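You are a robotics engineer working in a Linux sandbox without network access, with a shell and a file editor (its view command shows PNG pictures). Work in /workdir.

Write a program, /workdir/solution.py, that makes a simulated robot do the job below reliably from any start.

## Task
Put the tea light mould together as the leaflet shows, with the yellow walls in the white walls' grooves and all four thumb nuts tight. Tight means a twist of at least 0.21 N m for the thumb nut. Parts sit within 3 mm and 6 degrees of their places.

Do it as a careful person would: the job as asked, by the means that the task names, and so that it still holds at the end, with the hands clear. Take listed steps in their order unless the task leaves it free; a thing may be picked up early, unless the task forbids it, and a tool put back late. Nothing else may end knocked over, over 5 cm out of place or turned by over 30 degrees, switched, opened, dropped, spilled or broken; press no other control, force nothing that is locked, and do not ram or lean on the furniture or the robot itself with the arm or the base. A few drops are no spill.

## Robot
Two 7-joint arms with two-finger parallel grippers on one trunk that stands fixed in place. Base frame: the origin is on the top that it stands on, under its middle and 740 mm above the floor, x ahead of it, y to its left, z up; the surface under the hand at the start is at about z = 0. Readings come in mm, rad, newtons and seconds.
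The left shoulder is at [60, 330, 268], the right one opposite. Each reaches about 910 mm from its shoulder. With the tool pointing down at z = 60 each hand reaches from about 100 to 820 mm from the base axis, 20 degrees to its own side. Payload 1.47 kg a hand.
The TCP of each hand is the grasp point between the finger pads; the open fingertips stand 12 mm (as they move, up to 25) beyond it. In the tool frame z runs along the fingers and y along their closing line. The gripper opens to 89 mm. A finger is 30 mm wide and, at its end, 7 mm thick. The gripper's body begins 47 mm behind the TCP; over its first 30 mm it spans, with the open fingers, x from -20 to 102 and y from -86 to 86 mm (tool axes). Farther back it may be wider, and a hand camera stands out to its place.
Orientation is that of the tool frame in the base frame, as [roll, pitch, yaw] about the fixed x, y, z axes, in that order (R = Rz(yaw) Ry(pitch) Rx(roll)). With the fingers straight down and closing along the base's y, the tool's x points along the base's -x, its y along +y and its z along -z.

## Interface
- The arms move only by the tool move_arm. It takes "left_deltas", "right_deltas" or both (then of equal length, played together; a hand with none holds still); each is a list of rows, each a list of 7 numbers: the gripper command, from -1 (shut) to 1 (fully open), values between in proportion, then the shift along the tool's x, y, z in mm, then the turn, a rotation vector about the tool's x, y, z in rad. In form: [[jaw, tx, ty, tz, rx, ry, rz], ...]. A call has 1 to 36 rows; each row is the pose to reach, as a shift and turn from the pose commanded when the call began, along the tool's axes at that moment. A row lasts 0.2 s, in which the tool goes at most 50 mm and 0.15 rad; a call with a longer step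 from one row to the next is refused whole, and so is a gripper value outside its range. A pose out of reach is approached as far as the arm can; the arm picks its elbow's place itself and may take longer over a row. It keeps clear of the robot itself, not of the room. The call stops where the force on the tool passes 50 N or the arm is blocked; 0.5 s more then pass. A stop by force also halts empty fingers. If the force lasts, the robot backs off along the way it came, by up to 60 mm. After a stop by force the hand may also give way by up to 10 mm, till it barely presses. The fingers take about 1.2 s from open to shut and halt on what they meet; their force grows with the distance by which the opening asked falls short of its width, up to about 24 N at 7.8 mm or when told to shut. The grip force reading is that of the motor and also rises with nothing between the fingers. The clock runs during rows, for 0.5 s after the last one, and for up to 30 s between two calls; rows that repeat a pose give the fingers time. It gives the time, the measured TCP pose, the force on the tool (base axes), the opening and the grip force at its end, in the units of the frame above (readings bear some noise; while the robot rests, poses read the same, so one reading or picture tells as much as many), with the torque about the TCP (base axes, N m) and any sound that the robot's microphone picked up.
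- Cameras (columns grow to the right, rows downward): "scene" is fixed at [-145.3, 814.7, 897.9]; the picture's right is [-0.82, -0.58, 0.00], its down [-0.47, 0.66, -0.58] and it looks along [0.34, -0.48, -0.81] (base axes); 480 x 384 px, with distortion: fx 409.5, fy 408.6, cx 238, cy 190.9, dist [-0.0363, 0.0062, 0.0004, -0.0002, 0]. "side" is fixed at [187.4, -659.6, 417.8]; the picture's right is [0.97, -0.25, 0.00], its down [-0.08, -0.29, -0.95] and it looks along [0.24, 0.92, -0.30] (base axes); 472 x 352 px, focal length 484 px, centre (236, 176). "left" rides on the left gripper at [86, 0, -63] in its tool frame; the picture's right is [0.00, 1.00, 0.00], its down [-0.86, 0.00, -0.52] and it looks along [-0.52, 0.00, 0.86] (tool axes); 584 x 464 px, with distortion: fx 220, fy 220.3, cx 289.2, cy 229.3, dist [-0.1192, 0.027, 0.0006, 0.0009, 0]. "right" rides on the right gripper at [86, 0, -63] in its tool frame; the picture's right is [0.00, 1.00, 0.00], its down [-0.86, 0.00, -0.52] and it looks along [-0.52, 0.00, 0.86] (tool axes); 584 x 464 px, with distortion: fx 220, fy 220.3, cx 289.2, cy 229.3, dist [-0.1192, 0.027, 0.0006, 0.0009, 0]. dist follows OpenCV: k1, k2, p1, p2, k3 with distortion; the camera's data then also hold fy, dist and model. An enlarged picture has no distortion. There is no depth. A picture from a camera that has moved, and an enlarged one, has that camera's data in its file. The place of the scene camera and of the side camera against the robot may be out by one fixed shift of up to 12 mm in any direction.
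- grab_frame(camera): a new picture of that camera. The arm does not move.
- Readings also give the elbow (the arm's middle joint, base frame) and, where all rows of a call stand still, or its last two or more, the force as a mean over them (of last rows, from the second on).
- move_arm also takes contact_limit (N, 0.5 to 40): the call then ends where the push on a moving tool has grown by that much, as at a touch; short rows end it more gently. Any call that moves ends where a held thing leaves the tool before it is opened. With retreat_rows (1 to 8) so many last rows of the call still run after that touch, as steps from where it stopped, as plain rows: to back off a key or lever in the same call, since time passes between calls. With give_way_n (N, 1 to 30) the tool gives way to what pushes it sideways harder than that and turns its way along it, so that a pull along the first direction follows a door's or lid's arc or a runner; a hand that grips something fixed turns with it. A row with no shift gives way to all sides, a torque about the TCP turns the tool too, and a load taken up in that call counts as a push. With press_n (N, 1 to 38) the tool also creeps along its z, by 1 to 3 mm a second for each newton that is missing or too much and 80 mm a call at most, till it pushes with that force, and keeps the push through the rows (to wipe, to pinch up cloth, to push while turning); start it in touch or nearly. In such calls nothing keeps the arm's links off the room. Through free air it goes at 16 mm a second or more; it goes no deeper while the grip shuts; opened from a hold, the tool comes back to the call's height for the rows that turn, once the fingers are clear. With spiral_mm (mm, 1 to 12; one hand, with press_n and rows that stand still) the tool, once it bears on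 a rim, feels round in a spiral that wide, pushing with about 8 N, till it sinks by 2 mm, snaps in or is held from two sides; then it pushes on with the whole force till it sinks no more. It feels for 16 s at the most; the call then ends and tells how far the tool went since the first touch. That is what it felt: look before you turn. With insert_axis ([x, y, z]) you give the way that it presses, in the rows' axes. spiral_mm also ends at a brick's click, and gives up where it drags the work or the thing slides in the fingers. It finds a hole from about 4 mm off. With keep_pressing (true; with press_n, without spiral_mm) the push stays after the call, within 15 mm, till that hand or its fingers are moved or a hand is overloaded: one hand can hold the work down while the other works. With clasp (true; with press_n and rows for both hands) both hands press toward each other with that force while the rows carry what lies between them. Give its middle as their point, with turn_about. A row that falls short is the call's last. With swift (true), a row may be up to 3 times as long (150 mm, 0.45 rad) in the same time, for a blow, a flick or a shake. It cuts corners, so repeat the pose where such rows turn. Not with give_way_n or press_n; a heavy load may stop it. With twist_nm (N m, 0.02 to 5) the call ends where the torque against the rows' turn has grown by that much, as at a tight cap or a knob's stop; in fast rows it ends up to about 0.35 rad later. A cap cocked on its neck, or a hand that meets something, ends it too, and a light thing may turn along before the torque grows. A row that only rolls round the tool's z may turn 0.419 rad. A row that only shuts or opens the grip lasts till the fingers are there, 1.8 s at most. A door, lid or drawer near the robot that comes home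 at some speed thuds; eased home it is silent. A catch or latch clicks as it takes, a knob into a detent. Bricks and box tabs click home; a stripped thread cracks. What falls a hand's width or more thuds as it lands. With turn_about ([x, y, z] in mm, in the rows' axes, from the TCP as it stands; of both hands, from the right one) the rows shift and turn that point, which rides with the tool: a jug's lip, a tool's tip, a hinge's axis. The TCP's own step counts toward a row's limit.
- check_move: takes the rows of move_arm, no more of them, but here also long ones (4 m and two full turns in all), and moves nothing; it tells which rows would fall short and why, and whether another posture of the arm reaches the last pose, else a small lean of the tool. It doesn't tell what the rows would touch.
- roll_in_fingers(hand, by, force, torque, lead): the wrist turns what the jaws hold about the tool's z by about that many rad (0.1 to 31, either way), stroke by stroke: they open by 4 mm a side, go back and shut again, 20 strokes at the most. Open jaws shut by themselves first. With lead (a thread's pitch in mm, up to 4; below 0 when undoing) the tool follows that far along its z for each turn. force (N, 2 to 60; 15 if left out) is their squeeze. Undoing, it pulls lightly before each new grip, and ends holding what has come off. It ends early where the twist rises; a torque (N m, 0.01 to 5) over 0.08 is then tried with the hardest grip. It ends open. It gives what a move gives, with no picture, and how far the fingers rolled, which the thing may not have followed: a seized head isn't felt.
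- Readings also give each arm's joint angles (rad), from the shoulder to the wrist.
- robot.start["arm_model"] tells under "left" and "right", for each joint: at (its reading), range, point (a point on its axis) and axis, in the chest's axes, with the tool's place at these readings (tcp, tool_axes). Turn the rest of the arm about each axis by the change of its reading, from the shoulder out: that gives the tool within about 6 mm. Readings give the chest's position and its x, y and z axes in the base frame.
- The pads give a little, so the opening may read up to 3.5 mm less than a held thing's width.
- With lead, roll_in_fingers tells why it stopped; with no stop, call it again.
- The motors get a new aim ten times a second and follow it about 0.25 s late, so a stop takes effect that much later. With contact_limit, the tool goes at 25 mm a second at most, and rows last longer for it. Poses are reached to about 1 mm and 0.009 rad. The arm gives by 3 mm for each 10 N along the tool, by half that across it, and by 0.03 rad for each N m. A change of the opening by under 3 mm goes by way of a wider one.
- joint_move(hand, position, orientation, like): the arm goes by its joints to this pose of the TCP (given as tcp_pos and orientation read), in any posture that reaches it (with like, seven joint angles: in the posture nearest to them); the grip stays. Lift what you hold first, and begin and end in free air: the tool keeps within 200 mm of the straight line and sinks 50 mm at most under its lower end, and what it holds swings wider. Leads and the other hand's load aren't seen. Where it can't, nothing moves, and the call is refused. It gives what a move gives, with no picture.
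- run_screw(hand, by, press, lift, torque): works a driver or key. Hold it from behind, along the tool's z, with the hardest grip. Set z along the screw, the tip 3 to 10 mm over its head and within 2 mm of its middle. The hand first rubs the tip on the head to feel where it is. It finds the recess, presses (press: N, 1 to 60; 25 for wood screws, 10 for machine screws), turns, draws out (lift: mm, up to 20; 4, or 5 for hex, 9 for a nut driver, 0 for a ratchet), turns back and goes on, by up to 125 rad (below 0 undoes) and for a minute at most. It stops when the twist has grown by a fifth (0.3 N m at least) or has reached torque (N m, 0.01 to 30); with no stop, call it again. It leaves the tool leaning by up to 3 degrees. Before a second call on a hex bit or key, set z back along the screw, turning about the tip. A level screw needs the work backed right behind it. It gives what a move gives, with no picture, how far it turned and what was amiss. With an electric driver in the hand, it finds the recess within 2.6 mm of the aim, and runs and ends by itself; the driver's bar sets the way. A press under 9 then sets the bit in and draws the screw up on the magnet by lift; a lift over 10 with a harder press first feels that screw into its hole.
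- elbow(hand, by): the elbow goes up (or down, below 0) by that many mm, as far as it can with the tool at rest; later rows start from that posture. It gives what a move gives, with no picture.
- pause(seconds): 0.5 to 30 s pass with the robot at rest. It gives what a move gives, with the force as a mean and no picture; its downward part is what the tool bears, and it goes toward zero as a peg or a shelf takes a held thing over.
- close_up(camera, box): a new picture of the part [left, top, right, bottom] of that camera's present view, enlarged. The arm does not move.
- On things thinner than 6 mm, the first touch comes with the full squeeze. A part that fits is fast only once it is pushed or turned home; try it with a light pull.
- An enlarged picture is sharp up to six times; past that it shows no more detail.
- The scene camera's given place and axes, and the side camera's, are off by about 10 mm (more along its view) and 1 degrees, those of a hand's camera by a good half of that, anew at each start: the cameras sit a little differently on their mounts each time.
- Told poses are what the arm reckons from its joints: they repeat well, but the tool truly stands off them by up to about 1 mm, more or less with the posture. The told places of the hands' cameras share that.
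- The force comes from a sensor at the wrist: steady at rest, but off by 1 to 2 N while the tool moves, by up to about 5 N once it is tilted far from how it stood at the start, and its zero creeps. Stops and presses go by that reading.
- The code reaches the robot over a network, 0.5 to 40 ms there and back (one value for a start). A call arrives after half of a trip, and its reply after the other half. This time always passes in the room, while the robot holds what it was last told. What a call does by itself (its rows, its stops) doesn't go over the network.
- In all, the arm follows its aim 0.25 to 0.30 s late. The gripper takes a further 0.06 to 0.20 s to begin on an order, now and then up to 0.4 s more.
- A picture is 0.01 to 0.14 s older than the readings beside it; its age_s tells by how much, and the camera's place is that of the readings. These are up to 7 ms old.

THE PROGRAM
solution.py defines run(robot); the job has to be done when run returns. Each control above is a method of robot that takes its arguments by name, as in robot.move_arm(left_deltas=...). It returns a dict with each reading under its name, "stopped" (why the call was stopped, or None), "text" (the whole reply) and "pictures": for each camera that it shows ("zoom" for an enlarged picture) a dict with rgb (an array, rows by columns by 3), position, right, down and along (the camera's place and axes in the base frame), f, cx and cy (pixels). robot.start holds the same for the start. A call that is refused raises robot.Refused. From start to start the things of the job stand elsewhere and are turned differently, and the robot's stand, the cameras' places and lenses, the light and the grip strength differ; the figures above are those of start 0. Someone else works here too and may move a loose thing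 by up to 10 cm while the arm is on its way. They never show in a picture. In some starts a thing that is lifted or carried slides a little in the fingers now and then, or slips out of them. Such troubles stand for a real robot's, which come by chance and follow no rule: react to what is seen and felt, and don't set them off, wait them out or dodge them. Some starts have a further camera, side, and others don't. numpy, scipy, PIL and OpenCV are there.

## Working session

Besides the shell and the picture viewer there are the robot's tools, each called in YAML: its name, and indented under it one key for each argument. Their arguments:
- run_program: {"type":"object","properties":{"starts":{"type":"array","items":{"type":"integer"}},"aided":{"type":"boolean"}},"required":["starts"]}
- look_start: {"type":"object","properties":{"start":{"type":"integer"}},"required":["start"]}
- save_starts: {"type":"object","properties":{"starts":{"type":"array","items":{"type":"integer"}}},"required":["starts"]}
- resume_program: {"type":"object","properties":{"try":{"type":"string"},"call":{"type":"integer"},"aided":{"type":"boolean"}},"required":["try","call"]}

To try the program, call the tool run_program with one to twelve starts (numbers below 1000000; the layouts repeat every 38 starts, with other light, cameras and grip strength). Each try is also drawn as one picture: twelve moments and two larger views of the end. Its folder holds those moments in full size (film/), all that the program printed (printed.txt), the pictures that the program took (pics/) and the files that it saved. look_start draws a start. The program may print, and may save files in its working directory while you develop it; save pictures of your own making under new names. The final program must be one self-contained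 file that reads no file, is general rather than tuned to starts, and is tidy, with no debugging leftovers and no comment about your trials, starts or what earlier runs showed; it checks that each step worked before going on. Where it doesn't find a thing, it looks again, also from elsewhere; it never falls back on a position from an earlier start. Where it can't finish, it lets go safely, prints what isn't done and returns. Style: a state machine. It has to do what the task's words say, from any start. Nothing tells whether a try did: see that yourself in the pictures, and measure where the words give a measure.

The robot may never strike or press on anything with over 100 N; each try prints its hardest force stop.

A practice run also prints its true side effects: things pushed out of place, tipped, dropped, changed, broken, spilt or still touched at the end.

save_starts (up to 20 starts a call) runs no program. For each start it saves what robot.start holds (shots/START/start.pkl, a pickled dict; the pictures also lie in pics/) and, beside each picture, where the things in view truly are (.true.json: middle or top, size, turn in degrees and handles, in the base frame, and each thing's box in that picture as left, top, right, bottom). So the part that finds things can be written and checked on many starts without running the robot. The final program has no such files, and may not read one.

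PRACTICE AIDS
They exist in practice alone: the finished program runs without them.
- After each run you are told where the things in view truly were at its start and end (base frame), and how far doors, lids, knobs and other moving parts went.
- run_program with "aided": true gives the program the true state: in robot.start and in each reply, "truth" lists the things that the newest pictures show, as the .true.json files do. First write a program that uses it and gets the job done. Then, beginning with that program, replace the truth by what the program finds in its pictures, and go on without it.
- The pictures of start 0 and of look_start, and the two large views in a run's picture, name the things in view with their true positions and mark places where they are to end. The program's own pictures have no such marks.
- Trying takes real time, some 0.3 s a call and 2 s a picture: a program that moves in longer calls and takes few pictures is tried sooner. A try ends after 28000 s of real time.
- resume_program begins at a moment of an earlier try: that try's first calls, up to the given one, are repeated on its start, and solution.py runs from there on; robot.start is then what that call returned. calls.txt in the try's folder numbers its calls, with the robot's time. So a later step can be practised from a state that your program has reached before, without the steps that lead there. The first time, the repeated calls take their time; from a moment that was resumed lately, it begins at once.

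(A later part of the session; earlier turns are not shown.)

run_program:
  starts: [64,66,67,72,107,129,77,101,112,43,78,174]

```text
start 64: the program ran to its end; ended at 1075 s after 399 calls; force stops 0; side effects: none; picture: runs/035_start64/film.png
truly, at the start (base frame, mm): mould plate middle [370.0, 59.0, 39.0], turned 118.0 degrees; mould core middle [280.0, -190.0, 10.0], turned 93.0 degrees; long mould wall middle [363.0, 232.0, 20.0], turned -179.0 degrees; short mould wall middle [193.0, 192.0, 20.0], turned 80.0 degrees; clamp bar middle [387.0, -184.0, 16.0], turned -86.0 degrees; mould core middle [204.0, 137.0, 10.0], turned 90.0 degrees; long mould wall middle [374.0, 374.0, 20.0], turned 176.0 degrees; short mould wall middle [487.0, 284.0, 20.0], turned 55.0 degrees; clamp bar middle [392.0, -258.0, 16.0], turned -86.0 degrees; thumb nut middle [577.0, -240.0, 8.0], turned 148.0 degrees; thumb nut middle [227.0, -291.0, 8.0], turned 162.0 degrees; thumb nut middle [497.0, -255.0, 8.0], turned -65.0 degrees; thumb nut middle [145.0, -82.0, 8.0], turned 79.0 degrees; clamp bar rest middle [390.0, -221.0, 6.0], turned -86.0 degrees; mould leaflet middle [626.0, 26.0, 133.0], turned -88.0 degrees; resin clock face middle [336.0, -450.0, 46.0], turned -65.0 degrees
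truly, at the end (base frame, mm): mould plate middle [370.0, 60.0, 39.0], turned 118.0 degrees; mould core middle [386.0, 30.0, 30.0], turned 121.0 degrees; long mould wall middle [336.0, 41.0, 40.0], turned -62.0 degrees; short mould wall middle [405.0, -8.0, 40.0], turned 119.0 degrees; clamp bar middle [412.0, -22.0, 64.0], turned -62.0 degrees; mould core middle [354.0, 90.0, 30.0], turned 102.0 degrees; long mould wall middle [403.0, 78.0, 40.0], turned 118.0 degrees; short mould wall middle [333.0, 126.0, 40.0], turned -61.0 degrees; clamp bar middle [327.0, 141.0, 64.0], turned -62.0 degrees; thumb nut middle [360.0, 159.0, 75.0], turned -130.0 degrees; thumb nut middle [293.0, 123.0, 75.0], turned 162.0 degrees; thumb nut middle [446.0, -4.0, 75.0], turned -74.0 degrees; thumb nut middle [379.0, -40.0, 75.0], turned 13.0 degrees; resin clock face middle [336.0, -450.0, 46.0], turned -65.0 degrees
The mould is put together and all four nuts are tight.

start 66: the program ran to its end; ended at 1127 s after 403 calls; force stops 0; side effects: none; picture: runs/035_start66/film.png
truly, at the start (base frame, mm): mould plate middle [293.0, 45.0, 39.0], turned -97.0 degrees; mould core middle [139.0, -34.0, 10.0], turned -16.0 degrees; long mould wall middle [226.0, 407.0, 20.0], turned -1.0 degrees; short mould wall middle [335.0, 248.0, 20.0], turned 74.0 degrees; clamp bar middle [271.0, -222.0, 16.0], turned -93.0 degrees; mould core middle [450.0, -168.0, 10.0], turned 15.0 degrees; long mould wall middle [299.0, 348.0, 20.0], turned 173.0 degrees; short mould wall middle [523.0, 381.0, 20.0], turned 1.0 degrees; clamp bar middle [267.0, -295.0, 16.0], turned -93.0 degrees; thumb nut middle [453.0, -328.0, 8.0], turned 91.0 degrees; thumb nut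 middle [443.0, -37.0, 8.0], turned -138.0 degrees; thumb nut middle [439.0, -238.0, 8.0], turned 160.0 degrees; thumb nut middle [420.0, 43.0, 8.0], turned -150.0 degrees; clamp bar rest middle [269.0, -259.0, 6.0], turned -93.0 degrees; mould leaflet middle [630.0, 65.0, 133.0], turned -90.0 degrees; resin clock face middle [336.0, -450.0, 46.0], turned -65.0 degrees
truly, at the end (base frame, mm): mould plate middle [292.0, 44.0, 39.0], turned -98.0 degrees; mould core middle [296.0, 77.0, 30.0], turned -9.0 degrees; long mould wall middle [254.0, 48.0, 40.0], turned -98.0 degrees; short mould wall middle [302.0, 119.0, 40.0], turned 82.0 degrees; clamp bar middle [279.0, -47.0, 64.0], turned -98.0 degrees; mould core middle [287.0, 10.0, 30.0], turned 7.0 degrees; long mould wall middle [330.0, 38.0, 40.0], turned 82.0 degrees; short mould wall middle [282.0, -33.0, 40.0], turned -98.0 degrees; clamp bar middle [305.0, 136.0, 64.0], turned -98.0 degrees; thumb nut middle [267.0, 140.0, 75.0], turned 123.0 degrees; thumb nut middle [317.0, -52.0, 75.0], turned -177.0 degrees; thumb nut middle [241.0, -42.0, 75.0], turned 165.0 degrees; thumb nut middle [342.0, 130.0, 75.0], turned -172.0 degrees; resin clock face middle [336.0, -450.0, 46.0], turned -65.0 degrees; clock face block middle [336.0, -450.0, 20.0], turned -90.0 degrees
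The mould is put together and all four nuts are tight.

start 67: the program ran to its end; ended at 1091 s after 406 calls; force stops 0; side effects: none; picture: runs/035_start67/film.png
truly, at the start (base frame, mm): mould plate middle [337.0, 323.0, 39.0], turned -90.0 degrees; mould core middle [522.0, 42.0, 10.0], turned -173.0 degrees; long mould wall middle [333.0, 558.0, 20.0], turned -179.0 degrees; short mould wall middle [137.0, 668.0, 20.0], turned -42.0 degrees; clamp bar middle [313.0, 139.0, 16.0], turned -70.0 degrees; mould core middle [466.0, 337.0, 10.0], turned 118.0 degrees; long mould wall middle [185.0, 606.0, 20.0], turned -178.0 degrees; short mould wall middle [201.0, 422.0, 20.0], turned 87.0 degrees; clamp bar middle [339.0, 70.0, 16.0], turned -70.0 degrees; thumb nut middle [149.0, 136.0, 8.0], turned 71.0 degrees; thumb nut middle [472.0, 134.0, 8.0], turned 158.0 degrees; thumb nut middle [459.0, 273.0, 8.0], turned -41.0 degrees; thumb nut middle [437.0, 4.0, 8.0], turned -85.0 degrees; clamp bar rest middle [326.0, 105.0, 6.0], turned -70.0 degrees; resin clock face middle [336.0, -150.0, 46.0], turned -65.0 degrees; clock face block middle [336.0, -150.0, 20.0], turned -90.0 degrees
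truly, at the end (base frame, mm): mould plate middle [334.0, 321.0, 39.0], turned -89.0 degrees; mould core middle [335.0, 287.0, 30.0], turned -148.0 degrees; long mould wall middle [373.0, 321.0, 40.0], turned 91.0 degrees; short mould wall middle [333.0, 397.0, 40.0], turned -90.0 degrees; clamp bar middle [335.0, 229.0, 64.0], turned -90.0 degrees; mould core middle [333.0, 355.0, 30.0], turned 118.0 degrees; long mould wall middle [295.0, 320.0, 40.0], turned -89.0 degrees; short mould wall middle [336.0, 245.0, 40.0], turned -89.0 degrees; clamp bar middle [333.0, 413.0, 64.0], turned -89.0 degrees; thumb nut middle [294.0, 412.0, 75.0], turned 106.0 degrees; thumb nut middle [298.0, 229.0, 75.0], turned 111.0 degrees; thumb nut middle [374.0, 230.0, 75.0], turned -65.0 degrees; thumb nut middle [370.0, 414.0, 75.0], turned -62.0 degrees; clock movement middle [270.0, -705.0, 27.0], turned -90.0 degrees; stud holder middle [346.0, -583.0, 6.0], turned -90.0 degrees; clock hand holder middle [421.0, -705.0, 10.0], turned -90.0 degrees
Setback in grasp: the arm was stopped in row 7 (left hand): the held thing left the tool; the commanded pose is now the measured one
The mould is put together and all four nuts are tight.

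start 72: the program ran to its end; ended at 1036 s after 375 calls; force stops 0; side effects: none; picture: runs/035_start72/film.png
truly, at the start (base frame, mm): mould plate middle [331.0, 165.0, 39.0], turned -90.0 degrees; mould core middle [248.0, -19.0, 10.0], turned -89.0 degrees; long mould wall middle [402.0, 315.0, 20.0], turned -179.0 degrees; short mould wall middle [178.0, 457.0, 20.0], turned 83.0 degrees; clamp bar middle [308.0, -139.0, 16.0], turned -119.0 degrees; mould core middle [482.0, -146.0, 10.0], turned 141.0 degrees; long mould wall middle [192.0, 265.0, 20.0], turned 81.0 degrees; short mould wall middle [302.0, 437.0, 20.0], turned -48.0 degrees; clamp bar middle [272.0, -204.0, 16.0], turned -119.0 degrees; thumb nut middle [223.0, 62.0, 8.0], turned -117.0 degrees; thumb nut middle [454.0, 102.0, 8.0], turned -143.0 degrees; thumb nut middle [433.0, -207.0, 8.0], turned -104.0 degrees; thumb nut middle [174.0, -78.0, 8.0], turned -25.0 degrees; mould leaflet middle [633.0, 178.0, 133.0], turned -90.0 degrees; clamp bar rest middle [290.0, -171.0, 6.0], turned -119.0 degrees
truly, at the end (base frame, mm): mould plate middle [330.0, 165.0, 39.0], turned -90.0 degrees; mould core middle [329.0, 130.0, 30.0], turned -44.0 degrees; long mould wall middle [368.0, 165.0, 40.0], turned 90.0 degrees; short mould wall middle [329.0, 89.0, 40.0], turned 89.0 degrees; clamp bar middle [330.0, 73.0, 64.0], turned -90.0 degrees; mould core middle [330.0, 199.0, 30.0], turned 140.0 degrees; long mould wall middle [291.0, 166.0, 40.0], turned -90.0 degrees; short mould wall middle [329.0, 241.0, 40.0], turned -90.0 degrees; clamp bar middle [329.0, 257.0, 64.0], turned -90.0 degrees; thumb nut middle [292.0, 257.0, 75.0], turned -137.0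 degrees; thumb nut middle [367.0, 72.0, 75.0], turned 172.0 degrees; thumb nut middle [368.0, 256.0, 75.0], turned -82.0 degrees; thumb nut middle [291.0, 73.0, 75.0], turned -26.0 degrees; stud holder middle [346.0, -783.0, 6.0], turned -90.0 degrees
The mould is put together and all four nuts are tight.

start 107: the program ran to its end; ended at 1166 s after 430 calls; force stops 0; side effects: none; picture: runs/035_start107/film.png
truly, at the start (base frame, mm): mould plate middle [273.0, 31.0, 39.0], turned -89.0 degrees; mould core middle [130.0, 49.0, 10.0], turned 179.0 degrees; long mould wall middle [286.0, 208.0, 20.0], turned 179.0 degrees; short mould wall middle [81.0, 211.0, 20.0], turned -54.0 degrees; clamp bar middle [321.0, -274.0, 16.0], turned -93.0 degrees; mould core middle [134.0, -76.0, 10.0], turned 23.0 degrees; long mould wall middle [423.0, 303.0, 20.0], turned 5.0 degrees; short mould wall middle [424.0, 154.0, 20.0], turned -69.0 degrees; clamp bar middle [318.0, -348.0, 16.0], turned -93.0 degrees; thumb nut middle [389.0, 64.0, 8.0], turned -68.0 degrees; thumb nut middle [389.0, -145.0, 8.0], turned 176.0 degrees; thumb nut middle [115.0, -221.0, 8.0], turned -60.0 degrees; thumb nut middle [425.0, -49.0, 8.0], turned 56.0 degrees; mould leaflet middle [580.0, 15.0, 133.0], turned -90.0 degrees; clamp bar rest middle [320.0, -311.0, 6.0], turned -93.0 degrees
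truly, at the end (base frame, mm): mould plate middle [273.0, 28.0, 39.0], turned -89.0 degrees; mould core middle [272.0, 62.0, 30.0], turned -151.0 degrees; long mould wall middle [312.0, 29.0, 40.0], turned 91.0 degrees; short mould wall middle [274.0, -48.0, 40.0], turned 91.0 degrees; clamp bar middle [274.0, -64.0, 64.0], turned -89.0 degrees; mould core middle [273.0, -6.0, 30.0], turned 39.0 degrees; long mould wall middle [235.0, 27.0, 40.0], turned -89.0 degrees; short mould wall middle [271.0, 104.0, 40.0], turned -89.0 degrees; clamp bar middle [273.0, 120.0, 64.0], turned -90.0 degrees; thumb nut middle [310.0, 120.0, 75.0], turned -86.0 degrees; thumb nut middle [312.0, -64.0, 75.0], turned 164.0 degrees; thumb nut middle [234.0, 119.0, 75.0], turned 139.0 degrees; thumb nut middle [236.0, -65.0, 75.0], turned 7.0 degrees; resin clock face middle [286.0, -500.0, 46.0], turned -65.0 degrees
The mould is put together and all four nuts are tight.

start 129: the program ran to its end; ended at 1147 s after 438 calls; force stops 0; side effects: none; picture: runs/035_start129/film.png
truly, at the start (base frame, mm): mould plate middle [323.0, 39.0, 39.0], turned -93.0 degrees; mould core middle [125.0, 136.0, 10.0], turned 93.0 degrees; long mould wall middle [351.0, 239.0, 20.0], turned 180.0 degrees; short mould wall middle [529.0, 391.0, 20.0], turned 174.0 degrees; clamp bar middle [314.0, -208.0, 16.0], turned -60.0 degrees; mould core middle [117.0, -9.0, 10.0], turned -92.0 degrees; long mould wall middle [352.0, 360.0, 20.0], turned -128.0 degrees; short mould wall middle [451.0, 164.0, 20.0], turned 20.0 degrees; clamp bar middle [351.0, -272.0, 16.0], turned -60.0 degrees; thumb nut middle [369.0, -354.0, 8.0], turned -66.0 degrees; thumb nut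 middle [129.0, -138.0, 8.0], turned 173.0 degrees; thumb nut middle [446.0, -110.0, 8.0], turned -2.0 degrees; thumb nut middle [209.0, -244.0, 8.0], turned -14.0 degrees; mould leaflet middle [605.0, 105.0, 133.0], turned -84.0 degrees; clamp bar rest middle [332.0, -240.0, 6.0], turned -60.0 degrees; resin clock face middle [336.0, -450.0, 46.0], turned -65.0 degrees
truly, at the end (base frame, mm): mould plate middle [316.0, 38.0, 39.0], turned -96.0 degrees; mould core middle [320.0, 72.0, 30.0], turned 118.0 degrees; long mould wall middle [354.0, 33.0, 40.0], turned 84.0 degrees; short mould wall middle [308.0, -39.0, 40.0], turned 84.0 degrees; clamp bar middle [307.0, -54.0, 64.0], turned -95.0 degrees; mould core middle [313.0, 4.0, 30.0], turned -143.0 degrees; long mould wall middle [278.0, 41.0, 40.0], turned -96.0 degrees; short mould wall middle [324.0, 113.0, 40.0], turned 84.0 degrees; clamp bar middle [327.0, 128.0, 64.0], turned -96.0 degrees; thumb nut middle [364.0, 125.0, 75.0], turned 133.0 degrees; thumb nut middle [269.0, -50.0, 75.0], turned 160.0 degrees; thumb nut middle [345.0, -58.0, 75.0], turned -19.0 degrees; thumb nut middle [288.0, 133.0, 78.0], turned 87.0 degrees; resin clock face middle [336.0, -450.0, 46.0], turned -65.0 degrees
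The mould is put together and all four nuts are tight.

start 77: the program ran to its end; ended at 1381 s after 589 calls; force stops 0; side effects: none; picture: runs/035_start77/film.png
truly, at the start (base frame, mm): mould plate middle [299.0, 26.0, 39.0], turned -98.0 degrees; mould core middle [137.0, 100.0, 10.0], turned 60.0 degrees; long mould wall middle [237.0, 249.0, 20.0], turned 176.0 degrees; short mould wall middle [391.0, 208.0, 20.0], turned 162.0 degrees; clamp bar middle [195.0, -154.0, 16.0], turned -98.0 degrees; mould core middle [428.0, 120.0, 10.0], turned -145.0 degrees; long mould wall middle [291.0, 331.0, 20.0], turned 4.0 degrees; short mould wall middle [358.0, 425.0, 20.0], turned 143.0 degrees; clamp bar middle [185.0, -227.0, 16.0], turned -98.0 degrees; thumb nut middle [466.0, -250.0, 8.0], turned 52.0 degrees; thumb nut middle [316.0, -192.0, 8.0], turned 134.0 degrees; thumb nut middle [386.0, -229.0, 8.0], turned 20.0 degrees; thumb nut middle [83.0, -50.0, 8.0], turned 167.0 degrees; mould leaflet middle [580.0, 65.0, 133.0], turned -90.0 degrees; clamp bar rest middle [190.0, -190.0, 6.0], turned -98.0 degrees; resin clock face middle [286.0, -450.0, 46.0], turned -65.0 degrees
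truly, at the end (base frame, mm): mould plate middle [299.0, 26.0, 39.0], turned -98.0 degrees; mould core middle [294.0, -7.0, 30.0], turned 67.0 degrees; long mould wall middle [337.0, 21.0, 40.0], turned 82.0 degrees; short mould wall middle [288.0, -50.0, 40.0], turned 82.0 degrees; clamp bar middle [286.0, -65.0, 64.0], turned -98.0 degrees; mould core middle [303.0, 60.0, 30.0], turned -168.0 degrees; long mould wall middle [261.0, 31.0, 40.0], turned -98.0 degrees; short mould wall middle [308.0, 102.0, 40.0], turned 82.0 degrees; clamp bar middle [312.0, 117.0, 64.0], turned -98.0 degrees; thumb nut middle [349.0, 112.0, 75.0], turned 45.0 degrees; thumb nut middle [324.0, -70.0, 75.0], turned 108.0 degrees; thumb nut middle [249.0, -60.0, 75.0], turned 20.0 degrees; thumb nut middle [274.0, 122.0, 75.0], turned -118.0 degrees; resin clock face middle [286.0, -450.0, 46.0], turned -65.0 degrees
Setback in carry: the arm was stopped in row 2 (left hand): the held thing left the tool; the commanded pose is now the measured one
Setback in grasp: the arm was stopped in row 6 (left hand): the held thing left the tool; the commanded pose is now the measured one
Setback in grasp: the thumb nut is no longer between the fingers
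The mould is put together and all four nuts are tight.

start 101: the program ran to its end; ended at 1196 s after 452 calls; force stops 0; side effects: none; picture: runs/035_start101/film.png
truly, at the start (base frame, mm): mould plate middle [321.0, 95.0, 39.0], turned -88.0 degrees; mould core middle [233.0, -126.0, 10.0], turned 136.0 degrees; long mould wall middle [130.0, 62.0, 20.0], turned 68.0 degrees; short mould wall middle [380.0, 398.0, 20.0], turned -95.0 degrees; clamp bar middle [308.0, -204.0, 16.0], turned -75.0 degrees; mould core middle [471.0, 129.0, 10.0], turned -34.0 degrees; long mould wall middle [267.0, 321.0, 20.0], turned -23.0 degrees; short mould wall middle [475.0, 315.0, 20.0], turned 95.0 degrees; clamp bar middle [326.0, -276.0, 16.0], turned -75.0 degrees; thumb nut middle [509.0, -264.0, 8.0], turned 153.0 degrees; thumb nut middle [173.0, -230.0, 8.0], turned -178.0 degrees; thumb nut middle [463.0, 5.0, 8.0], turned 16.0 degrees; thumb nut middle [431.0, -237.0, 8.0], turned -113.0 degrees; mould leaflet middle [630.0, 65.0, 133.0], turned -90.0 degrees; clamp bar rest middle [317.0, -240.0, 6.0], turned -75.0 degrees
truly, at the end (base frame, mm): mould plate middle [320.0, 93.0, 39.0], turned -89.0 degrees; mould core middle [321.0, 60.0, 30.0], turned 152.0 degrees; long mould wall middle [281.0, 92.0, 40.0], turned -89.0 degrees; short mould wall middle [321.0, 17.0, 40.0], turned -89.0 degrees; clamp bar middle [321.0, 2.0, 64.0], turned -89.0 degrees; mould core middle [319.0, 128.0, 30.0], turned -48.0 degrees; long mould wall middle [358.0, 94.0, 40.0], turned 92.0 degrees; short mould wall middle [317.0, 170.0, 40.0], turned 91.0 degrees; clamp bar middle [317.0, 185.0, 64.0], turned -89.0 degrees; thumb nut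 middle [356.0, 186.0, 75.0], turned 164.0 degrees; thumb nut middle [280.0, 184.0, 75.0], turned 154.0 degrees; thumb nut middle [360.0, 2.0, 75.0], turned -30.0 degrees; thumb nut middle [284.0, 1.0, 75.0], turned -92.0 degrees; resin clock face middle [336.0, -450.0, 46.0], turned -65.0 degrees; clock face block middle [336.0, -450.0, 20.0], turned -90.0 degrees
Setback in grasp: the thumb nut is no longer between the fingers
The mould is put together and all four nuts are tight.

start 112: the program ran to its end; ended at 1268 s after 510 calls; force stops 0; side effects: none; picture: runs/035_start112/film.png
truly, at the start (base frame, mm): mould plate middle [281.0, 8.0, 39.0], turned -178.0 degrees; mould core middle [185.0, -137.0, 10.0], turned 1.0 degrees; long mould wall middle [263.0, 240.0, 20.0], turned -165.0 degrees; short mould wall middle [273.0, 398.0, 20.0], turned 8.0 degrees; clamp bar middle [399.0, -174.0, 16.0], turned -89.0 degrees; mould core middle [123.0, -231.0, 10.0], turned -81.0 degrees; long mould wall middle [363.0, 142.0, 20.0], turned 0.0 degrees; short mould wall middle [335.0, 352.0, 20.0], turned 41.0 degrees; clamp bar middle [400.0, -248.0, 16.0], turned -89.0 degrees; thumb nut middle [544.0, -262.0, 8.0], turned 53.0 degrees; thumb nut middle [286.0, -294.0, 8.0], turned -33.0 degrees; thumb nut middle [358.0, -102.0, 8.0], turned -93.0 degrees; thumb nut middle [569.0, -187.0, 8.0], turned 146.0 degrees; mould leaflet middle [600.0, 92.0, 133.0], turned -92.0 degrees; clamp bar rest middle [399.0, -211.0, 6.0], turned -89.0 degrees; resin clock face middle [336.0, -450.0, 46.0], turned -65.0 degrees
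truly, at the end (base frame, mm): mould plate middle [282.0, 8.0, 39.0], turned -178.0 degrees; mould core middle [247.0, 8.0, 30.0], turned 23.0 degrees; long mould wall middle [280.0, 47.0, 40.0], turned -178.0 degrees; short mould wall middle [205.0, 7.0, 40.0], turned -179.0 degrees; clamp bar middle [190.0, 6.0, 64.0], turned 2.0 degrees; mould core middle [315.0, 9.0, 30.0], turned -49.0 degrees; long mould wall middle [282.0, -30.0, 40.0], turned 2.0 degrees; short mould wall middle [358.0, 10.0, 40.0], turned 1.0 degrees; clamp bar middle [374.0, 12.0, 64.0], turned 2.0 degrees; thumb nut middle [372.0, 49.0, 75.0], turned 71.0 degrees; thumb nut middle [188.0, 44.0, 75.0], turned -25.0 degrees; thumb nut middle [375.0, -27.0, 75.0], turned -117.0 degrees; thumb nut middle [191.0, -32.0, 75.0], turned -120.0 degrees; resin clock face middle [336.0, -450.0, 46.0], turned -65.0 degrees
Setback in grasp: the mould core is no longer between the fingers
Setback in align: the thumb nut has slid too far in the fingers
The mould is put together and all four nuts are tight.

start 43: the program ran to its end; ended at 715 s after 433 calls; force stops 0; side effects: none; picture: runs/035_start43/film.png
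truly, at the start (base frame, mm): mould plate middle [330.0, 274.0, 39.0], turned -75.0 degrees; mould core middle [125.0, 11.0, 10.0], turned -117.0 degrees; long mould wall middle [351.0, 474.0, 20.0], turned -19.0 degrees; short mould wall middle [545.0, 599.0, 20.0], turned 38.0 degrees; clamp bar middle [271.0, 38.0, 16.0], turned -52.0 degrees; mould core middle [435.0, -99.0, 10.0], turned 127.0 degrees; long mould wall middle [474.0, 282.0, 20.0], turned -81.0 degrees; short mould wall middle [103.0, 474.0, 20.0], turned -118.0 degrees; clamp bar middle [316.0, -20.0, 16.0], turned -52.0 degrees; thumb nut middle [413.0, 84.0, 8.0], turned -178.0 degrees; thumb nut middle [489.0, -1.0, 8.0], turned 134.0 degrees; thumb nut middle [484.0, 108.0, 8.0], turned 80.0 degrees; thumb nut middle [118.0, 211.0, 8.0], turned -174.0 degrees; clamp bar rest middle [294.0, 9.0, 6.0], turned -52.0 degrees; mould leaflet middle [629.0, 280.0, 133.0], turned -90.0 degrees; resin clock face middle [336.0, -250.0, 46.0], turned -65.0 degrees
truly, at the end (base frame, mm): mould plate middle [327.0, 273.0, 39.0], turned -74.0 degrees; mould core middle [318.0, 306.0, 30.0], turned -57.0 degrees; long mould wall middle [290.0, 263.0, 40.0], turned -74.0 degrees; short mould wall middle [307.0, 346.0, 40.0], turned -75.0 degrees; clamp bar middle [299.0, 337.0, 64.0], turned -76.0 degrees; mould core middle [336.0, 240.0, 30.0], turned -173.0 degrees; long mould wall middle [364.0, 283.0, 40.0], turned 106.0 degrees; short mould wall middle [347.0, 199.0, 40.0], turned -75.0 degrees; clamp bar middle [351.0, 185.0, 64.0], turned -74.0 degrees; thumb nut middle [413.0, 84.0, 8.0], turned -178.0 degrees; thumb nut middle [489.0, -1.0, 8.0], turned 134.0 degrees; thumb nut middle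 [484.0, 108.0, 8.0], turned 80.0 degrees; thumb nut middle [118.0, 211.0, 8.0], turned -174.0 degrees; stud holder middle [346.0, -683.0, 6.0], turned -90.0 degrees; clock movement middle [270.0, -805.0, 27.0], turned -90.0 degrees
Setback in align: the plate is not where it was
Setback in align: the arm was stopped in row 3 (left hand): the held thing left the tool; the commanded pose is now the measured one
Setback in carry: the arm was stopped in row 20 (left hand): the held thing left the tool; the commanded pose is now the measured one
Not done: 1 x clamp bar not in place; 4 x thumb nut not in place

start 78: the program ran to its end; ended at 1290 s after 518 calls; force stops 0; side effects: none; picture: runs/035_start78/film.png
truly, at the start (base frame, mm): mould plate middle [236.0, 29.0, 39.0], turned 179.0 degrees; mould core middle [387.0, -283.0, 10.0], turned 38.0 degrees; long mould wall middle [252.0, 150.0, 20.0], turned 176.0 degrees; short mould wall middle [65.0, 169.0, 20.0], turned 58.0 degrees; clamp bar middle [288.0, -247.0, 16.0], turned -123.0 degrees; mould core middle [113.0, -108.0, 10.0], turned 154.0 degrees; long mould wall middle [434.0, 357.0, 20.0], turned -176.0 degrees; short mould wall middle [332.0, 237.0, 20.0], turned -156.0 degrees; clamp bar middle [248.0, -309.0, 16.0], turned -123.0 degrees; thumb nut middle [408.0, 118.0, 8.0], turned -140.0 degrees; thumb nut middle [414.0, 37.0, 8.0], turned 50.0 degrees; thumb nut middle [221.0, -91.0, 8.0], turned -143.0 degrees; thumb nut middle [342.0, -142.0, 8.0], turned -97.0 degrees; mould leaflet middle [567.0, 112.0, 133.0], turned -91.0 degrees; clamp bar rest middle [268.0, -278.0, 6.0], turned -123.0 degrees
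truly, at the end (base frame, mm): mould plate middle [236.0, 28.0, 39.0], turned 179.0 degrees; mould core middle [202.0, 28.0, 30.0], turned 97.0 degrees; long mould wall middle [236.0, 67.0, 40.0], turned 179.0 degrees; short mould wall middle [159.0, 31.0, 40.0], turned -1.0 degrees; clamp bar middle [328.0, 28.0, 64.0], turned 178.0 degrees; mould core middle [271.0, 28.0, 30.0], turned 138.0 degrees; long mould wall middle [235.0, -10.0, 40.0], turned -1.0 degrees; short mould wall middle [312.0, 29.0, 40.0], turned 179.0 degrees; clamp bar middle [145.0, 30.0, 64.0], turned -1.0 degrees; thumb nut middle [144.0, -8.0, 75.0], turned -145.0 degrees; thumb nut middle [329.0, 65.0, 75.0], turned 28.0 degrees; thumb nut middle [145.0, 67.0, 75.0], turned 180.0 degrees; thumb nut middle [328.0, -11.0, 75.0], turned -109.0 degrees; resin clock face middle [286.0, -500.0, 46.0], turned -65.0 degrees
Setback in carry: the arm was stopped in row 3 (left hand): the held thing left the tool; the commanded pose is now the measured one
Setback in align: the thumb nut has slid too far in the fingers
The mould is put together and all four nuts are tight.

start 174: the program ran to its end; ended at 1306 s after 547 calls; force stops 0; side effects: none; picture: runs/035_start174/film.png
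truly, at the start (base frame, mm): mould plate middle [247.0, 6.0, 39.0], turned -85.0 degrees; mould core middle [64.0, -117.0, 10.0], turned -86.0 degrees; long mould wall middle [294.0, 254.0, 20.0], turned -171.0 degrees; short mould wall middle [338.0, 185.0, 20.0], turned 85.0 degrees; clamp bar middle [302.0, -247.0, 16.0], turned -81.0 degrees; mould core middle [399.0, 61.0, 10.0], turned 22.0 degrees; long mould wall middle [486.0, 337.0, 20.0], turned 15.0 degrees; short mould wall middle [440.0, 183.0, 20.0], turned 24.0 degrees; clamp bar middle [313.0, -320.0, 16.0], turned -81.0 degrees; thumb nut middle [155.0, -213.0, 8.0], turned -132.0 degrees; thumb nut middle [327.0, -170.0, 8.0], turned -175.0 degrees; thumb nut middle [146.0, -379.0, 8.0], turned 60.0 degrees; thumb nut middle [535.0, -275.0, 8.0], turned 6.0 degrees; mould leaflet middle [576.0, 5.0, 133.0], turned -91.0 degrees; clamp bar rest middle [307.0, -284.0, 6.0], turned -81.0 degrees; resin clock face middle [286.0, -500.0, 46.0], turned -65.0 degrees
truly, at the end (base frame, mm): mould plate middle [246.0, 7.0, 39.0], turned -85.0 degrees; mould core middle [249.0, -28.0, 30.0], turned 24.0 degrees; long mould wall middle [285.0, 9.0, 40.0], turned 95.0 degrees; short mould wall middle [240.0, 82.0, 40.0], turned 95.0 degrees; clamp bar middle [253.0, -85.0, 64.0], turned -86.0 degrees; mould core middle [243.0, 40.0, 30.0], turned 11.0 degrees; long mould wall middle [208.0, 3.0, 40.0], turned -85.0 degrees; short mould wall middle [252.0, -71.0, 40.0], turned 95.0 degrees; clamp bar middle [238.0, 98.0, 64.0], turned -85.0 degrees; thumb nut middle [276.0, 101.0, 75.0], turned 126.0 degrees; thumb nut middle [292.0, -82.0, 75.0], turned 160.0 degrees; thumb nut middle [200.0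, 95.0, 75.0], turned -91.0 degrees; thumb nut middle [216.0, -88.0, 75.0], turned 50.0 degrees; resin clock face middle [286.0, -500.0, 46.0], turned -65.0 degrees
Setback in grasp: the thumb nut is no longer between the fingers
Setback in grasp: the thumb nut is no longer between the fingers
Setback in grasp: the thumb nut is no longer between the fingers
The mould is put together and all four nuts are tight.
```

```bash
cd /workdir; tail -32 runs/035_start129/trace.txt; grep -n "roll_in" runs/035_start129/calls.txt | cut -c1-400; cat src/e_hand.py | sed -n 200,289p
```

```text
n341 t738 cpu0.0 release -> verify 
n343 t741 cpu0.4 verify -> choose 
n344 t741 cpu1.8 choose -> approach left thumb nut(209,-244,8) -> 0 [288. 133.  96.] cost 15.8 lean 0.00 open 43
n346 t741 cpu0.2 approach -> reach 
n351 t747 cpu0.0 reach -> grasp 
n353 t752 cpu0.1 grasp -> carry 
n356 t755 cpu0.1 carry -> align 
n359 t758 cpu0.4 align -> insert 
n366 t763 cpu0.0 insert -> tighten h 5.5
n368 t766 cpu0.3 tighten -> release 
n371 t875 cpu0.0 release -> verify 
n373 t878 cpu0.2 verify -> choose 
n374 t878 cpu41.2 choose -> approach right thumb nut(369,-356,8) -> None [ 424. -197.   25.] cost 21.4 lean 1.18 open 43
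n378 t915 cpu0.1 approach -> reach 
n385 t923 cpu0.0 reach -> grasp 
n387 t926 cpu0.0 grasp -> carry 
n391 t932 cpu0.2 carry -> set_down 
n395 t941 cpu0.1 set_down -> release 
n399 t946 cpu0.0 release -> verify 
n401 t949 cpu0.0 verify -> choose 
n402 t949 cpu1.2 choose -> approach left thumb nut(420,-180,8) -> 2 [364. 124.  96.] cost 1.4 lean 0.00 open 43
n406 t956 cpu0.1 approach -> reach 
n411 t962 cpu0.0 reach -> grasp 
n413 t967 cpu0.1 grasp -> carry 
n416 t970 cpu0.0 carry -> align 
n419 t973 cpu0.3 align -> insert 
n426 t978 cpu0.0 insert -> tighten h 6.5
n428 t981 cpu0.2 tighten -> release 
n433 t1138 cpu0.0 release -> verify 
n435 t1141 cpu0.2 verify -> choose 
n436 t1141 cpu0.0 choose -> finish 
n436 t1141 cpu0.1 finish -> None 
294:294 443.4 s roll_in_fingers
296:296 513.1 s roll_in_fingers
298:298 534.4 s roll_in_fingers
337:337 641.8 s roll_in_fingers
339:339 720.0 s roll_in_fingers
341:341 737.9 s roll_in_fingers
369:369 840.5 s roll_in_fingers
371:371 875.0 s roll_in_fingers
429:429 1046.4 s roll_in_fingers
431:431 1115.5 s roll_in_fingers
433:433 1137.8 s roll_in_fingers
                return reply["stopped"]
        return None

    def update(self, reply, asked=None):
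        """Keeps `aim`, the pose that the robot was last commanded, in step with the readings."""
        self.read(reply)
        unloaded = self.tool
        if np.linalg.norm(self.force) > 5:
            unloaded = self.tool @ shift(*-(self.force @ self.tool[:3, :3]) * (0.15, 0.15, 0.3))
        miss = None if asked is None or reply["stopped"] else inverse(asked) @ unloaded
        if miss is not None and np.linalg.norm(miss[:3, 3]) < 2.5 and np.linalg.norm(turn_of(miss)) < 0.02:
            self.aim = between(asked, unloaded, 0.25)
        else:
            self.aim = unloaded

    def line(self, goal, step=ROW_SHIFT, hold=0, **options):
        way = inverse(self.aim) @ goal
        count = math.ceil(max(np.linalg.norm(way[:3, 3]) / step, np.linalg.norm(turn_of(way)) / ROW_TURN, 1e-6))
        return self.follow([between(self.aim, goal, part) for part in eased(count)] + [goal] * hold, **options)

    def raise_elbow(self, tolerance):
        lack = self.highest_elbow(self.present_joints()[0][4])[2] - self.elbow[2]
        if lack > tolerance:
            self.update(self.robot.elbow(hand=self.name, by=float(lack)), self.aim)

    def swing_elbow_aside(self):
        """Lowers the elbow from its highest place, which it can only do on the side where the arm folds tightest."""
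        if self.joints[2] > -0.25:
            self.raise_elbow(0)
            self.update(self.robot.elbow(hand=self.name, by=-75.0), self.aim)

    def take_usual_posture(self):
        """Keeps the tool's pose, but with the joints near the middle of their ranges; a refusal is final."""
        self.may_change_posture = False
        orientation = Rotation.from_matrix(self.aim[:3, :3]).as_euler("xyz")
        reply = self.robot.joint_move(hand=self.name, position=self.aim[:3, 3].tolist(),
                                      orientation=orientation.tolist(), like=USUAL_POSTURE)
        self.update(reply, self.aim)
        self.may_change_posture = self.joints[5] > 0
        return reply["stopped"]

    def grip(self, opening):
        self.set_opening(opening)
        self.follow([self.aim])

    def press(self, force, **options):
        """Pushes straight down with that force; returns why the robot stopped, or None."""
        reply = self.robot.move_arm(**{self.name + "_deltas": self.rows([self.aim] * 4)}, press_n=force,
                                    insert_axis=(-UP @ self.aim[:3, :3]).tolist(), **options)
        self.update(reply)
        return reply["stopped"]

    def screw(self, by, torque, lead, calls=5):
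        """Rolls what is between the fingers until something stops it; returns the angle and the reason."""
        rolled, start = 0.0, self.aim
        for _ in range(calls):
            reply = self.robot.roll_in_fingers(hand=self.name, by=by, torque=torque, lead=lead)
            self.update(reply)
            self.set_opening(self.opening)
            rolled += reply["fingers rolled"]
            stopped = reply["stopped"] or self.turn_to(start)
            if stopped:
                break
        return rolled, stopped

    def turn_to(self, attitude):
        """Turns the tool on the spot, the way round that the last joint allows."""
        goal = frame(attitude[:3, :3], self.aim[:3, 3])
        return self.follow(self.sweep(self.aim, self.present_roll(), goal) + [goal])

    def pause(self, seconds=0.5):
        self.update(self.robot.pause(seconds=seconds), self.aim)

    # --- pictures ---

    def picture(self):
        return View(self.robot.grab_frame(camera=self.name)["pictures"][self.name], self)

    def close_up(self, shape, pose, margin):
        """An enlarged picture of the place where the shape is expected."""
        points = apply(inverse(self.tool @ self.mount) @ pose, shape.skin)
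        points = points[self.lens.shows(points)]
        if not len(points):
            return self.picture()
        pixels = self.lens.pixels(points)
        pad = margin * self.lens.focal[0] / np.median(points[:, 2])
        low, high = pixels.min(axis=0) - pad, pixels.max(axis=0) + pad
        half = np.maximum((high - low) / 2, self.lens.size / 12)
        box = np.r_[np.maximum((low + high) / 2 - half, 0), np.minimum((low + high) / 2 + half, self.lens.size)]
        return View(self.robot.close_up(camera=self.name, box=box.tolist())["pictures"]["zoom"], self)
```

```bash
cd /workdir; tail -70 runs/035_start43/trace.txt | cut -c1-330
```

```text
n153 t219 cpu0.1 carry -> align 
n156 t223 cpu0.4 align -> insert 
n163 t229 cpu0.0 insert -> release h 0.7
n164 t233 cpu0.0 release -> verify 
n166 t237 cpu0.3 verify -> choose 
n167 t237 cpu0.4 choose -> approach left short wall(103,474,20) -> 1 [353. 200.  70.] cost 10.0 lean -0.50 open 28
n170 t239 cpu0.2 approach -> reach 
n176 t246 cpu0.0 reach -> grasp 
n178 t251 cpu0.1 grasp -> carry 
n181 t254 cpu0.1 carry -> align 
n184 t259 cpu0.2 align -> EXC Setback('the plate is not where it was') 
n186 t260 cpu0.0 recover -> reconsider 
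n187 t261 cpu0.5 reconsider -> carry left short wall(347,199,230) -> 1 [343. 198.  70.] cost 10.0 lean -0.50 open 28
n196 t271 cpu0.0 carry -> align 
n199 t272 cpu0.4 align -> insert 
n206 t278 cpu0.0 insert -> release h 2.0
n209 t286 cpu0.0 release -> verify 
n211 t289 cpu0.2 verify -> choose 
n212 t289 cpu0.7 choose -> approach left clamp bar(270,38,16) -> 1 [353. 185.  86.] cost 3.6 lean 0.00 open 52
n214 t289 cpu0.2 approach -> reach 
n219 t297 cpu0.0 reach -> grasp 
n221 t302 cpu0.1 grasp -> carry 
n224 t305 cpu0.1 carry -> align 
n227 t307 cpu0.3 align -> EXC Setback('the arm was stopped in row 3 (left hand): the held thing left the tool; the commanded pose is now the measured one') 
n231 t311 cpu0.0 recover -> choose 
n233 t314 cpu0.0 choose -> search 
n233 t314 cpu11.8 search -> choose mould core#1(336,241,29) mould core#0(318,306,29) long wall#0(364,284,40) long wall#1(290,263,40) short wall#1(348,199,40) short wall#0(306,348,39) clamp bar(316,-20,16) thumb nut(413,83,8) thumb nut(489,-1,8) thumb nut(484,108,8) thumb nut(119,211,8) clamp bar(391,112,4) missing [0, 0, 0, 0, 0
n250 t332 cpu1.1 choose -> approach left clamp bar(316,-20,16) -> 1 [352. 185.  85.] cost 3.6 lean 0.00 open 52
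n252 t332 cpu0.2 approach -> reach 
n257 t352 cpu0.0 reach -> grasp 
n259 t356 cpu0.1 grasp -> carry 
n262 t359 cpu0.1 carry -> align 
n265 t361 cpu0.6 align -> insert 
n272 t367 cpu0.0 insert -> release h 0.5
n273 t370 cpu0.0 release -> verify 
n275 t373 cpu0.4 verify -> choose 
n276 t373 cpu23.2 choose -> approach left clamp bar(391,112,4) -> None [204. -39.  30.] cost 25.1 lean 0.65 open 52
n278 t373 cpu0.3 approach -> reach 
n284 t405 cpu0.0 reach -> grasp 
n286 t410 cpu0.1 grasp -> carry 
n289 t413 cpu0.1 carry -> set_down 
n292 t416 cpu0.1 set_down -> release 
n296 t421 cpu0.0 release -> verify 
n298 t425 cpu0.1 verify -> choose 
n299 t425 cpu0.3 choose -> approach left clamp bar(179,-81,4) -> 0 [302. 362.  86.] cost 1.6 lean 0.00 open 52
n301 t425 cpu0.1 approach -> reach 
n306 t428 cpu0.0 reach -> grasp 
n308 t433 cpu0.1 grasp -> carry 
n311 t436 cpu0.2 carry -> EXC Setback('the arm was stopped in row 20 (left hand): the held thing left the tool; the commanded pose is now the measured one') 
n313 t441 cpu0.0 recover -> choose 
n315 t444 cpu0.0 choose -> search 
n315 t444 cpu10.0 search -> choose mould core#1(336,240,30) mould core#0(318,306,30) long wall#0(364,283,41) long wall#1(291,263,41) short wall#1(348,199,41) short wall#0(307,347,41) clamp bar#1(352,184,65) thumb nut(413,83,8) thumb nut(489,-1,8) thumb nut(484,108,8) thumb nut(119,211,8) clamp bar(296,197,16) missing [0, 0, 0, 0
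n332 t464 cpu33.8 choose -> rethink 
n332 t464 cpu0.0 rethink -> survey 
n332 t464 cpu6.7 survey -> choose mould core#1(336,241,30) mould core#0(318,306,30) long wall#0(364,284,41) long wall#1(291,263,41) short wall#1(348,199,41) short wall#0(307,348,41) clamp bar#1(352,185,65) thumb nut(413,83,8) thumb nut(489,-1,8) thumb nut(484,108,8) thumb nut(119,211,8) clamp bar(396,219,16) missing [0, 0, 0, 0,
n348 t509 cpu0.0 choose -> search 
n348 t509 cpu2.3 search -> choose mould core#1(337,241,30) mould core#0(318,306,30) long wall#0(364,284,40) long wall#1(291,264,40) short wall#1(348,199,40) short wall#0(307,348,40) clamp bar#1(352,185,64) thumb nut(413,84,8) thumb nut(489,-1,8) thumb nut(484,108,8) thumb nut(118,211,8) clamp bar(396,219,16) missing [0, 0, 0, 0,
n365 t534 cpu36.3 choose -> rethink 
n365 t534 cpu0.0 rethink -> survey 
n365 t534 cpu7.4 survey -> choose mould core#1(336,241,31) mould core#0(318,306,31) long wall#0(364,284,41) long wall#1(290,263,41) short wall#1(348,199,41) short wall#0(306,348,41) clamp bar#1(352,185,65) thumb nut(413,84,8) thumb nut(489,-1,8) thumb nut(484,108,8) thumb nut(118,211,8) clamp bar(395,219,16) missing [0, 0, 0, 0,
n381 t580 cpu0.0 choose -> search 
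n381 t580 cpu2.5 search -> choose mould core#1(336,241,29) mould core#0(318,306,29) long wall#0(364,284,40) long wall#1(290,263,40) short wall#1(348,199,40) short wall#0(306,348,40) clamp bar#1(352,185,64) thumb nut(413,83,8) thumb nut(489,-1,8) thumb nut(484,108,8) thumb nut(118,211,8) clamp bar(395,219,16) missing [0, 0, 0, 0,
n398 t608 cpu36.4 choose -> rethink 
n398 t608 cpu0.0 rethink -> survey 
n398 t608 cpu7.3 survey -> choose mould core#1(336,241,30) mould core#0(318,306,30) long wall#0(363,284,41) long wall#1(290,263,41) short wall#1(347,199,41) short wall#0(306,348,41) clamp bar#1(351,185,65) thumb nut(413,83,8) thumb nut(489,-1,8) thumb nut(484,108,8) thumb nut(118,211,8) clamp bar(395,219,16) missing [0, 0, 0, 0,
n414 t653 cpu0.0 choose -> search 
n414 t653 cpu2.1 search -> choose mould core#1(336,241,30) mould core#0(318,306,30) long wall#0(364,284,40) long wall#1(290,263,40) short wall#1(348,199,40) short wall#0(306,348,40) clamp bar#1(352,185,64) thumb nut(413,83,8) thumb nut(489,-1,8) thumb nut(484,108,8) thumb nut(118,211,8) clamp bar(395,219,16) missing [0, 0, 0, 0,
n431 t679 cpu34.3 choose -> rethink 
n431 t679 cpu0.0 rethink -> finish 
n431 t679 cpu0.1 finish -> None 
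```

```bash
cd /workdir; cat dev/tr.py; sed -n 1,60p dev/snap.py; python3 dev/tr.py 035:129 360 375 | cut -c1-900
```

```text
import sys,glob,re
r,st=sys.argv[1].split(':'); a=int(sys.argv[2]) if len(sys.argv)>2 else 0; b=int(sys.argv[3]) if len(sys.argv)>3 else 99999
plain=re.compile(r'(approach -> reach|reach -> grasp|grasp -> carry|carry -> align|align -> insert|release -> verify|verify -> choose|choose -> search|carry -> set_down|set_down -> release|tighten -> release|recover -> \w+) *$')
last=set()
for l in open(f'/workdir/runs/{int(r):03d}_start{st}/trace.txt'):
    l=l.rstrip(); m=re.match(r'n(\d+) ',l)
    if m and not a<=int(m.group(1))<=b: continue
    if plain.search(l): continue
    for x,y in (('mould core','C'),('long wall','L'),('short wall','S'),('clamp bar','B'),('thumb nut','N'),(' -> approach','')): l=l.replace(x,y)
    if ' missing [' in l:
        items=re.findall(r'[CLSBN](?:#\d)?T?\([^)]*\)',l)
        def key(i):
            v=[int(x) for x in re.match(r'[^(]*\((-?\d+),(-?\d+),(-?\d+)',i).groups()]; return i.split('(')[0],v
        new=[i for i in items if not any(key(i)[0]==key(j)[0] and max(abs(p-q) for p,q in zip(key(i)[1],key(j)[1]))<4 for j in last)]
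        head=l[:l.index(items[0])] if items else l[:l.index(' missing')]
        last=items; l=head+' '.join(new)+l[l.index(' missing'):]
    print(l[:300])
"""Snapshots of a run, rebuilt with the present source.  snap.py RUN:START n1,n2,a-b [cols width] draws them."""
import sys,pickle,types,functools; sys.path.insert(0,'/workdir/dev')
import replay,S; from S import *; from mont import mont
@functools.lru_cache(maxsize=2)
def data(RUN):
    num,st=RUN.split(':'); f=open(f'/workdir/runs/{int(num):03d}_start{st}/snap.pkl','rb'); out={}
    while True:
        try: d=pickle.load(f); out[d['n']]=d
        except (EOFError,pickle.UnpicklingError): break
    return replay.load(RUN),out
def job_at(RUN,n):
    calls,sn=data(RUN); d=sn[n]; job=Job(replay.Player(calls)); w=job.world; w.plate=d['plate']
    w.scenery=[(getattr(S,a),b) for a,b in d['scenery']]; w.rest=[(getattr(S,a),b) for a,b in d['rest']]
    for k,pose,seat,on in d['parts']:
        p=Part(getattr(S,k),pose); p.seat,p.on_plate=seat,on; w.parts.append(p)
    for m in sorted(sn):
        e=sn[m]; h=job.hands[e['hand']=='right']
        if m<=n: h.mount,h.calibrated=e['mount'],e['cal']
    job.part=None if d['part'] is None else w.parts[d['part']]; job.hand=job.hands[d['hand']=='right']; job.d=d
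    return job
def view(RUN,n,job=None):
    calls,sn=data(RUN); d=sn[n]; job=job or job_at(RUN,n); h=job.hands[d['hand']=='right']
    for m in range(n,-1,-1):
        if isinstance(calls[m][2],dict) and h.name+'_tcp_pos' in calls[m][2] and calls[m][0] not in('grab_frame','close_up'): h.read(calls[m][2]); break
    rep=replay.decode(calls[n][2]); pic=rep['pictures'].get('zoom') or rep['pictures'][h.name]
    v=View(pic,h); v.n=n; return v
def state(d): return [s for s in d['stack'] if s in 'survey search approach grasp set_down align verify reconsider calibrate'.split()][0]
def picture(v,things,label='',hide=True):
    im=draw(v,[(sh,p,(0,0,255)) for sh,p in things if len(sh._samples)],1.5)
    cv2.putText(im,f'{v.n} {label}',(5,25),0,.9,(255,255,0),2); return im
def crop(v,im,pose,mm=60,k=1.5):
    q=apply(inverse(v.camera),pose[None,:3,3]); u=(v.pixels(q)[0]+.5)*k; r=int(mm*v.focal[0]/q[0,2]*k)
    return cv2.resize(cv2.getRectSubPix(im,(2*r,2*r),tuple(map(float,u))),(400,400),interpolation=cv2.INTER_CUBIC)
def numbers(txt,sn):
    out=[]
    for t in txt.split(','):
        a,_,b=t.partition('-'); out+=[n for n in sorted(sn) if int(a)<=n<=int(b or a)]
    return out
if __name__=='__main__':
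    RUN=sys.argv[1]; ims=[]
    for n in numbers(sys.argv[2],data(RUN)[1]):
        j=job_at(RUN,n); ims.append(picture(view(RUN,n,j),j.world.things(),state(j.d)))
    mont(ims,'/workdir/tmp/a.png',int(sys.argv[3]) if len(sys.argv)>3 else 2,int(sys.argv[4]) if len(sys.argv)>4 else 700)
n366 t763 cpu0.0 insert -> tighten h 5.5
n374 t878 cpu41.2 choose right N(369,-356,8) -> None [ 424. -197.   25.] cost 21.4 lean 1.18 open 43
```

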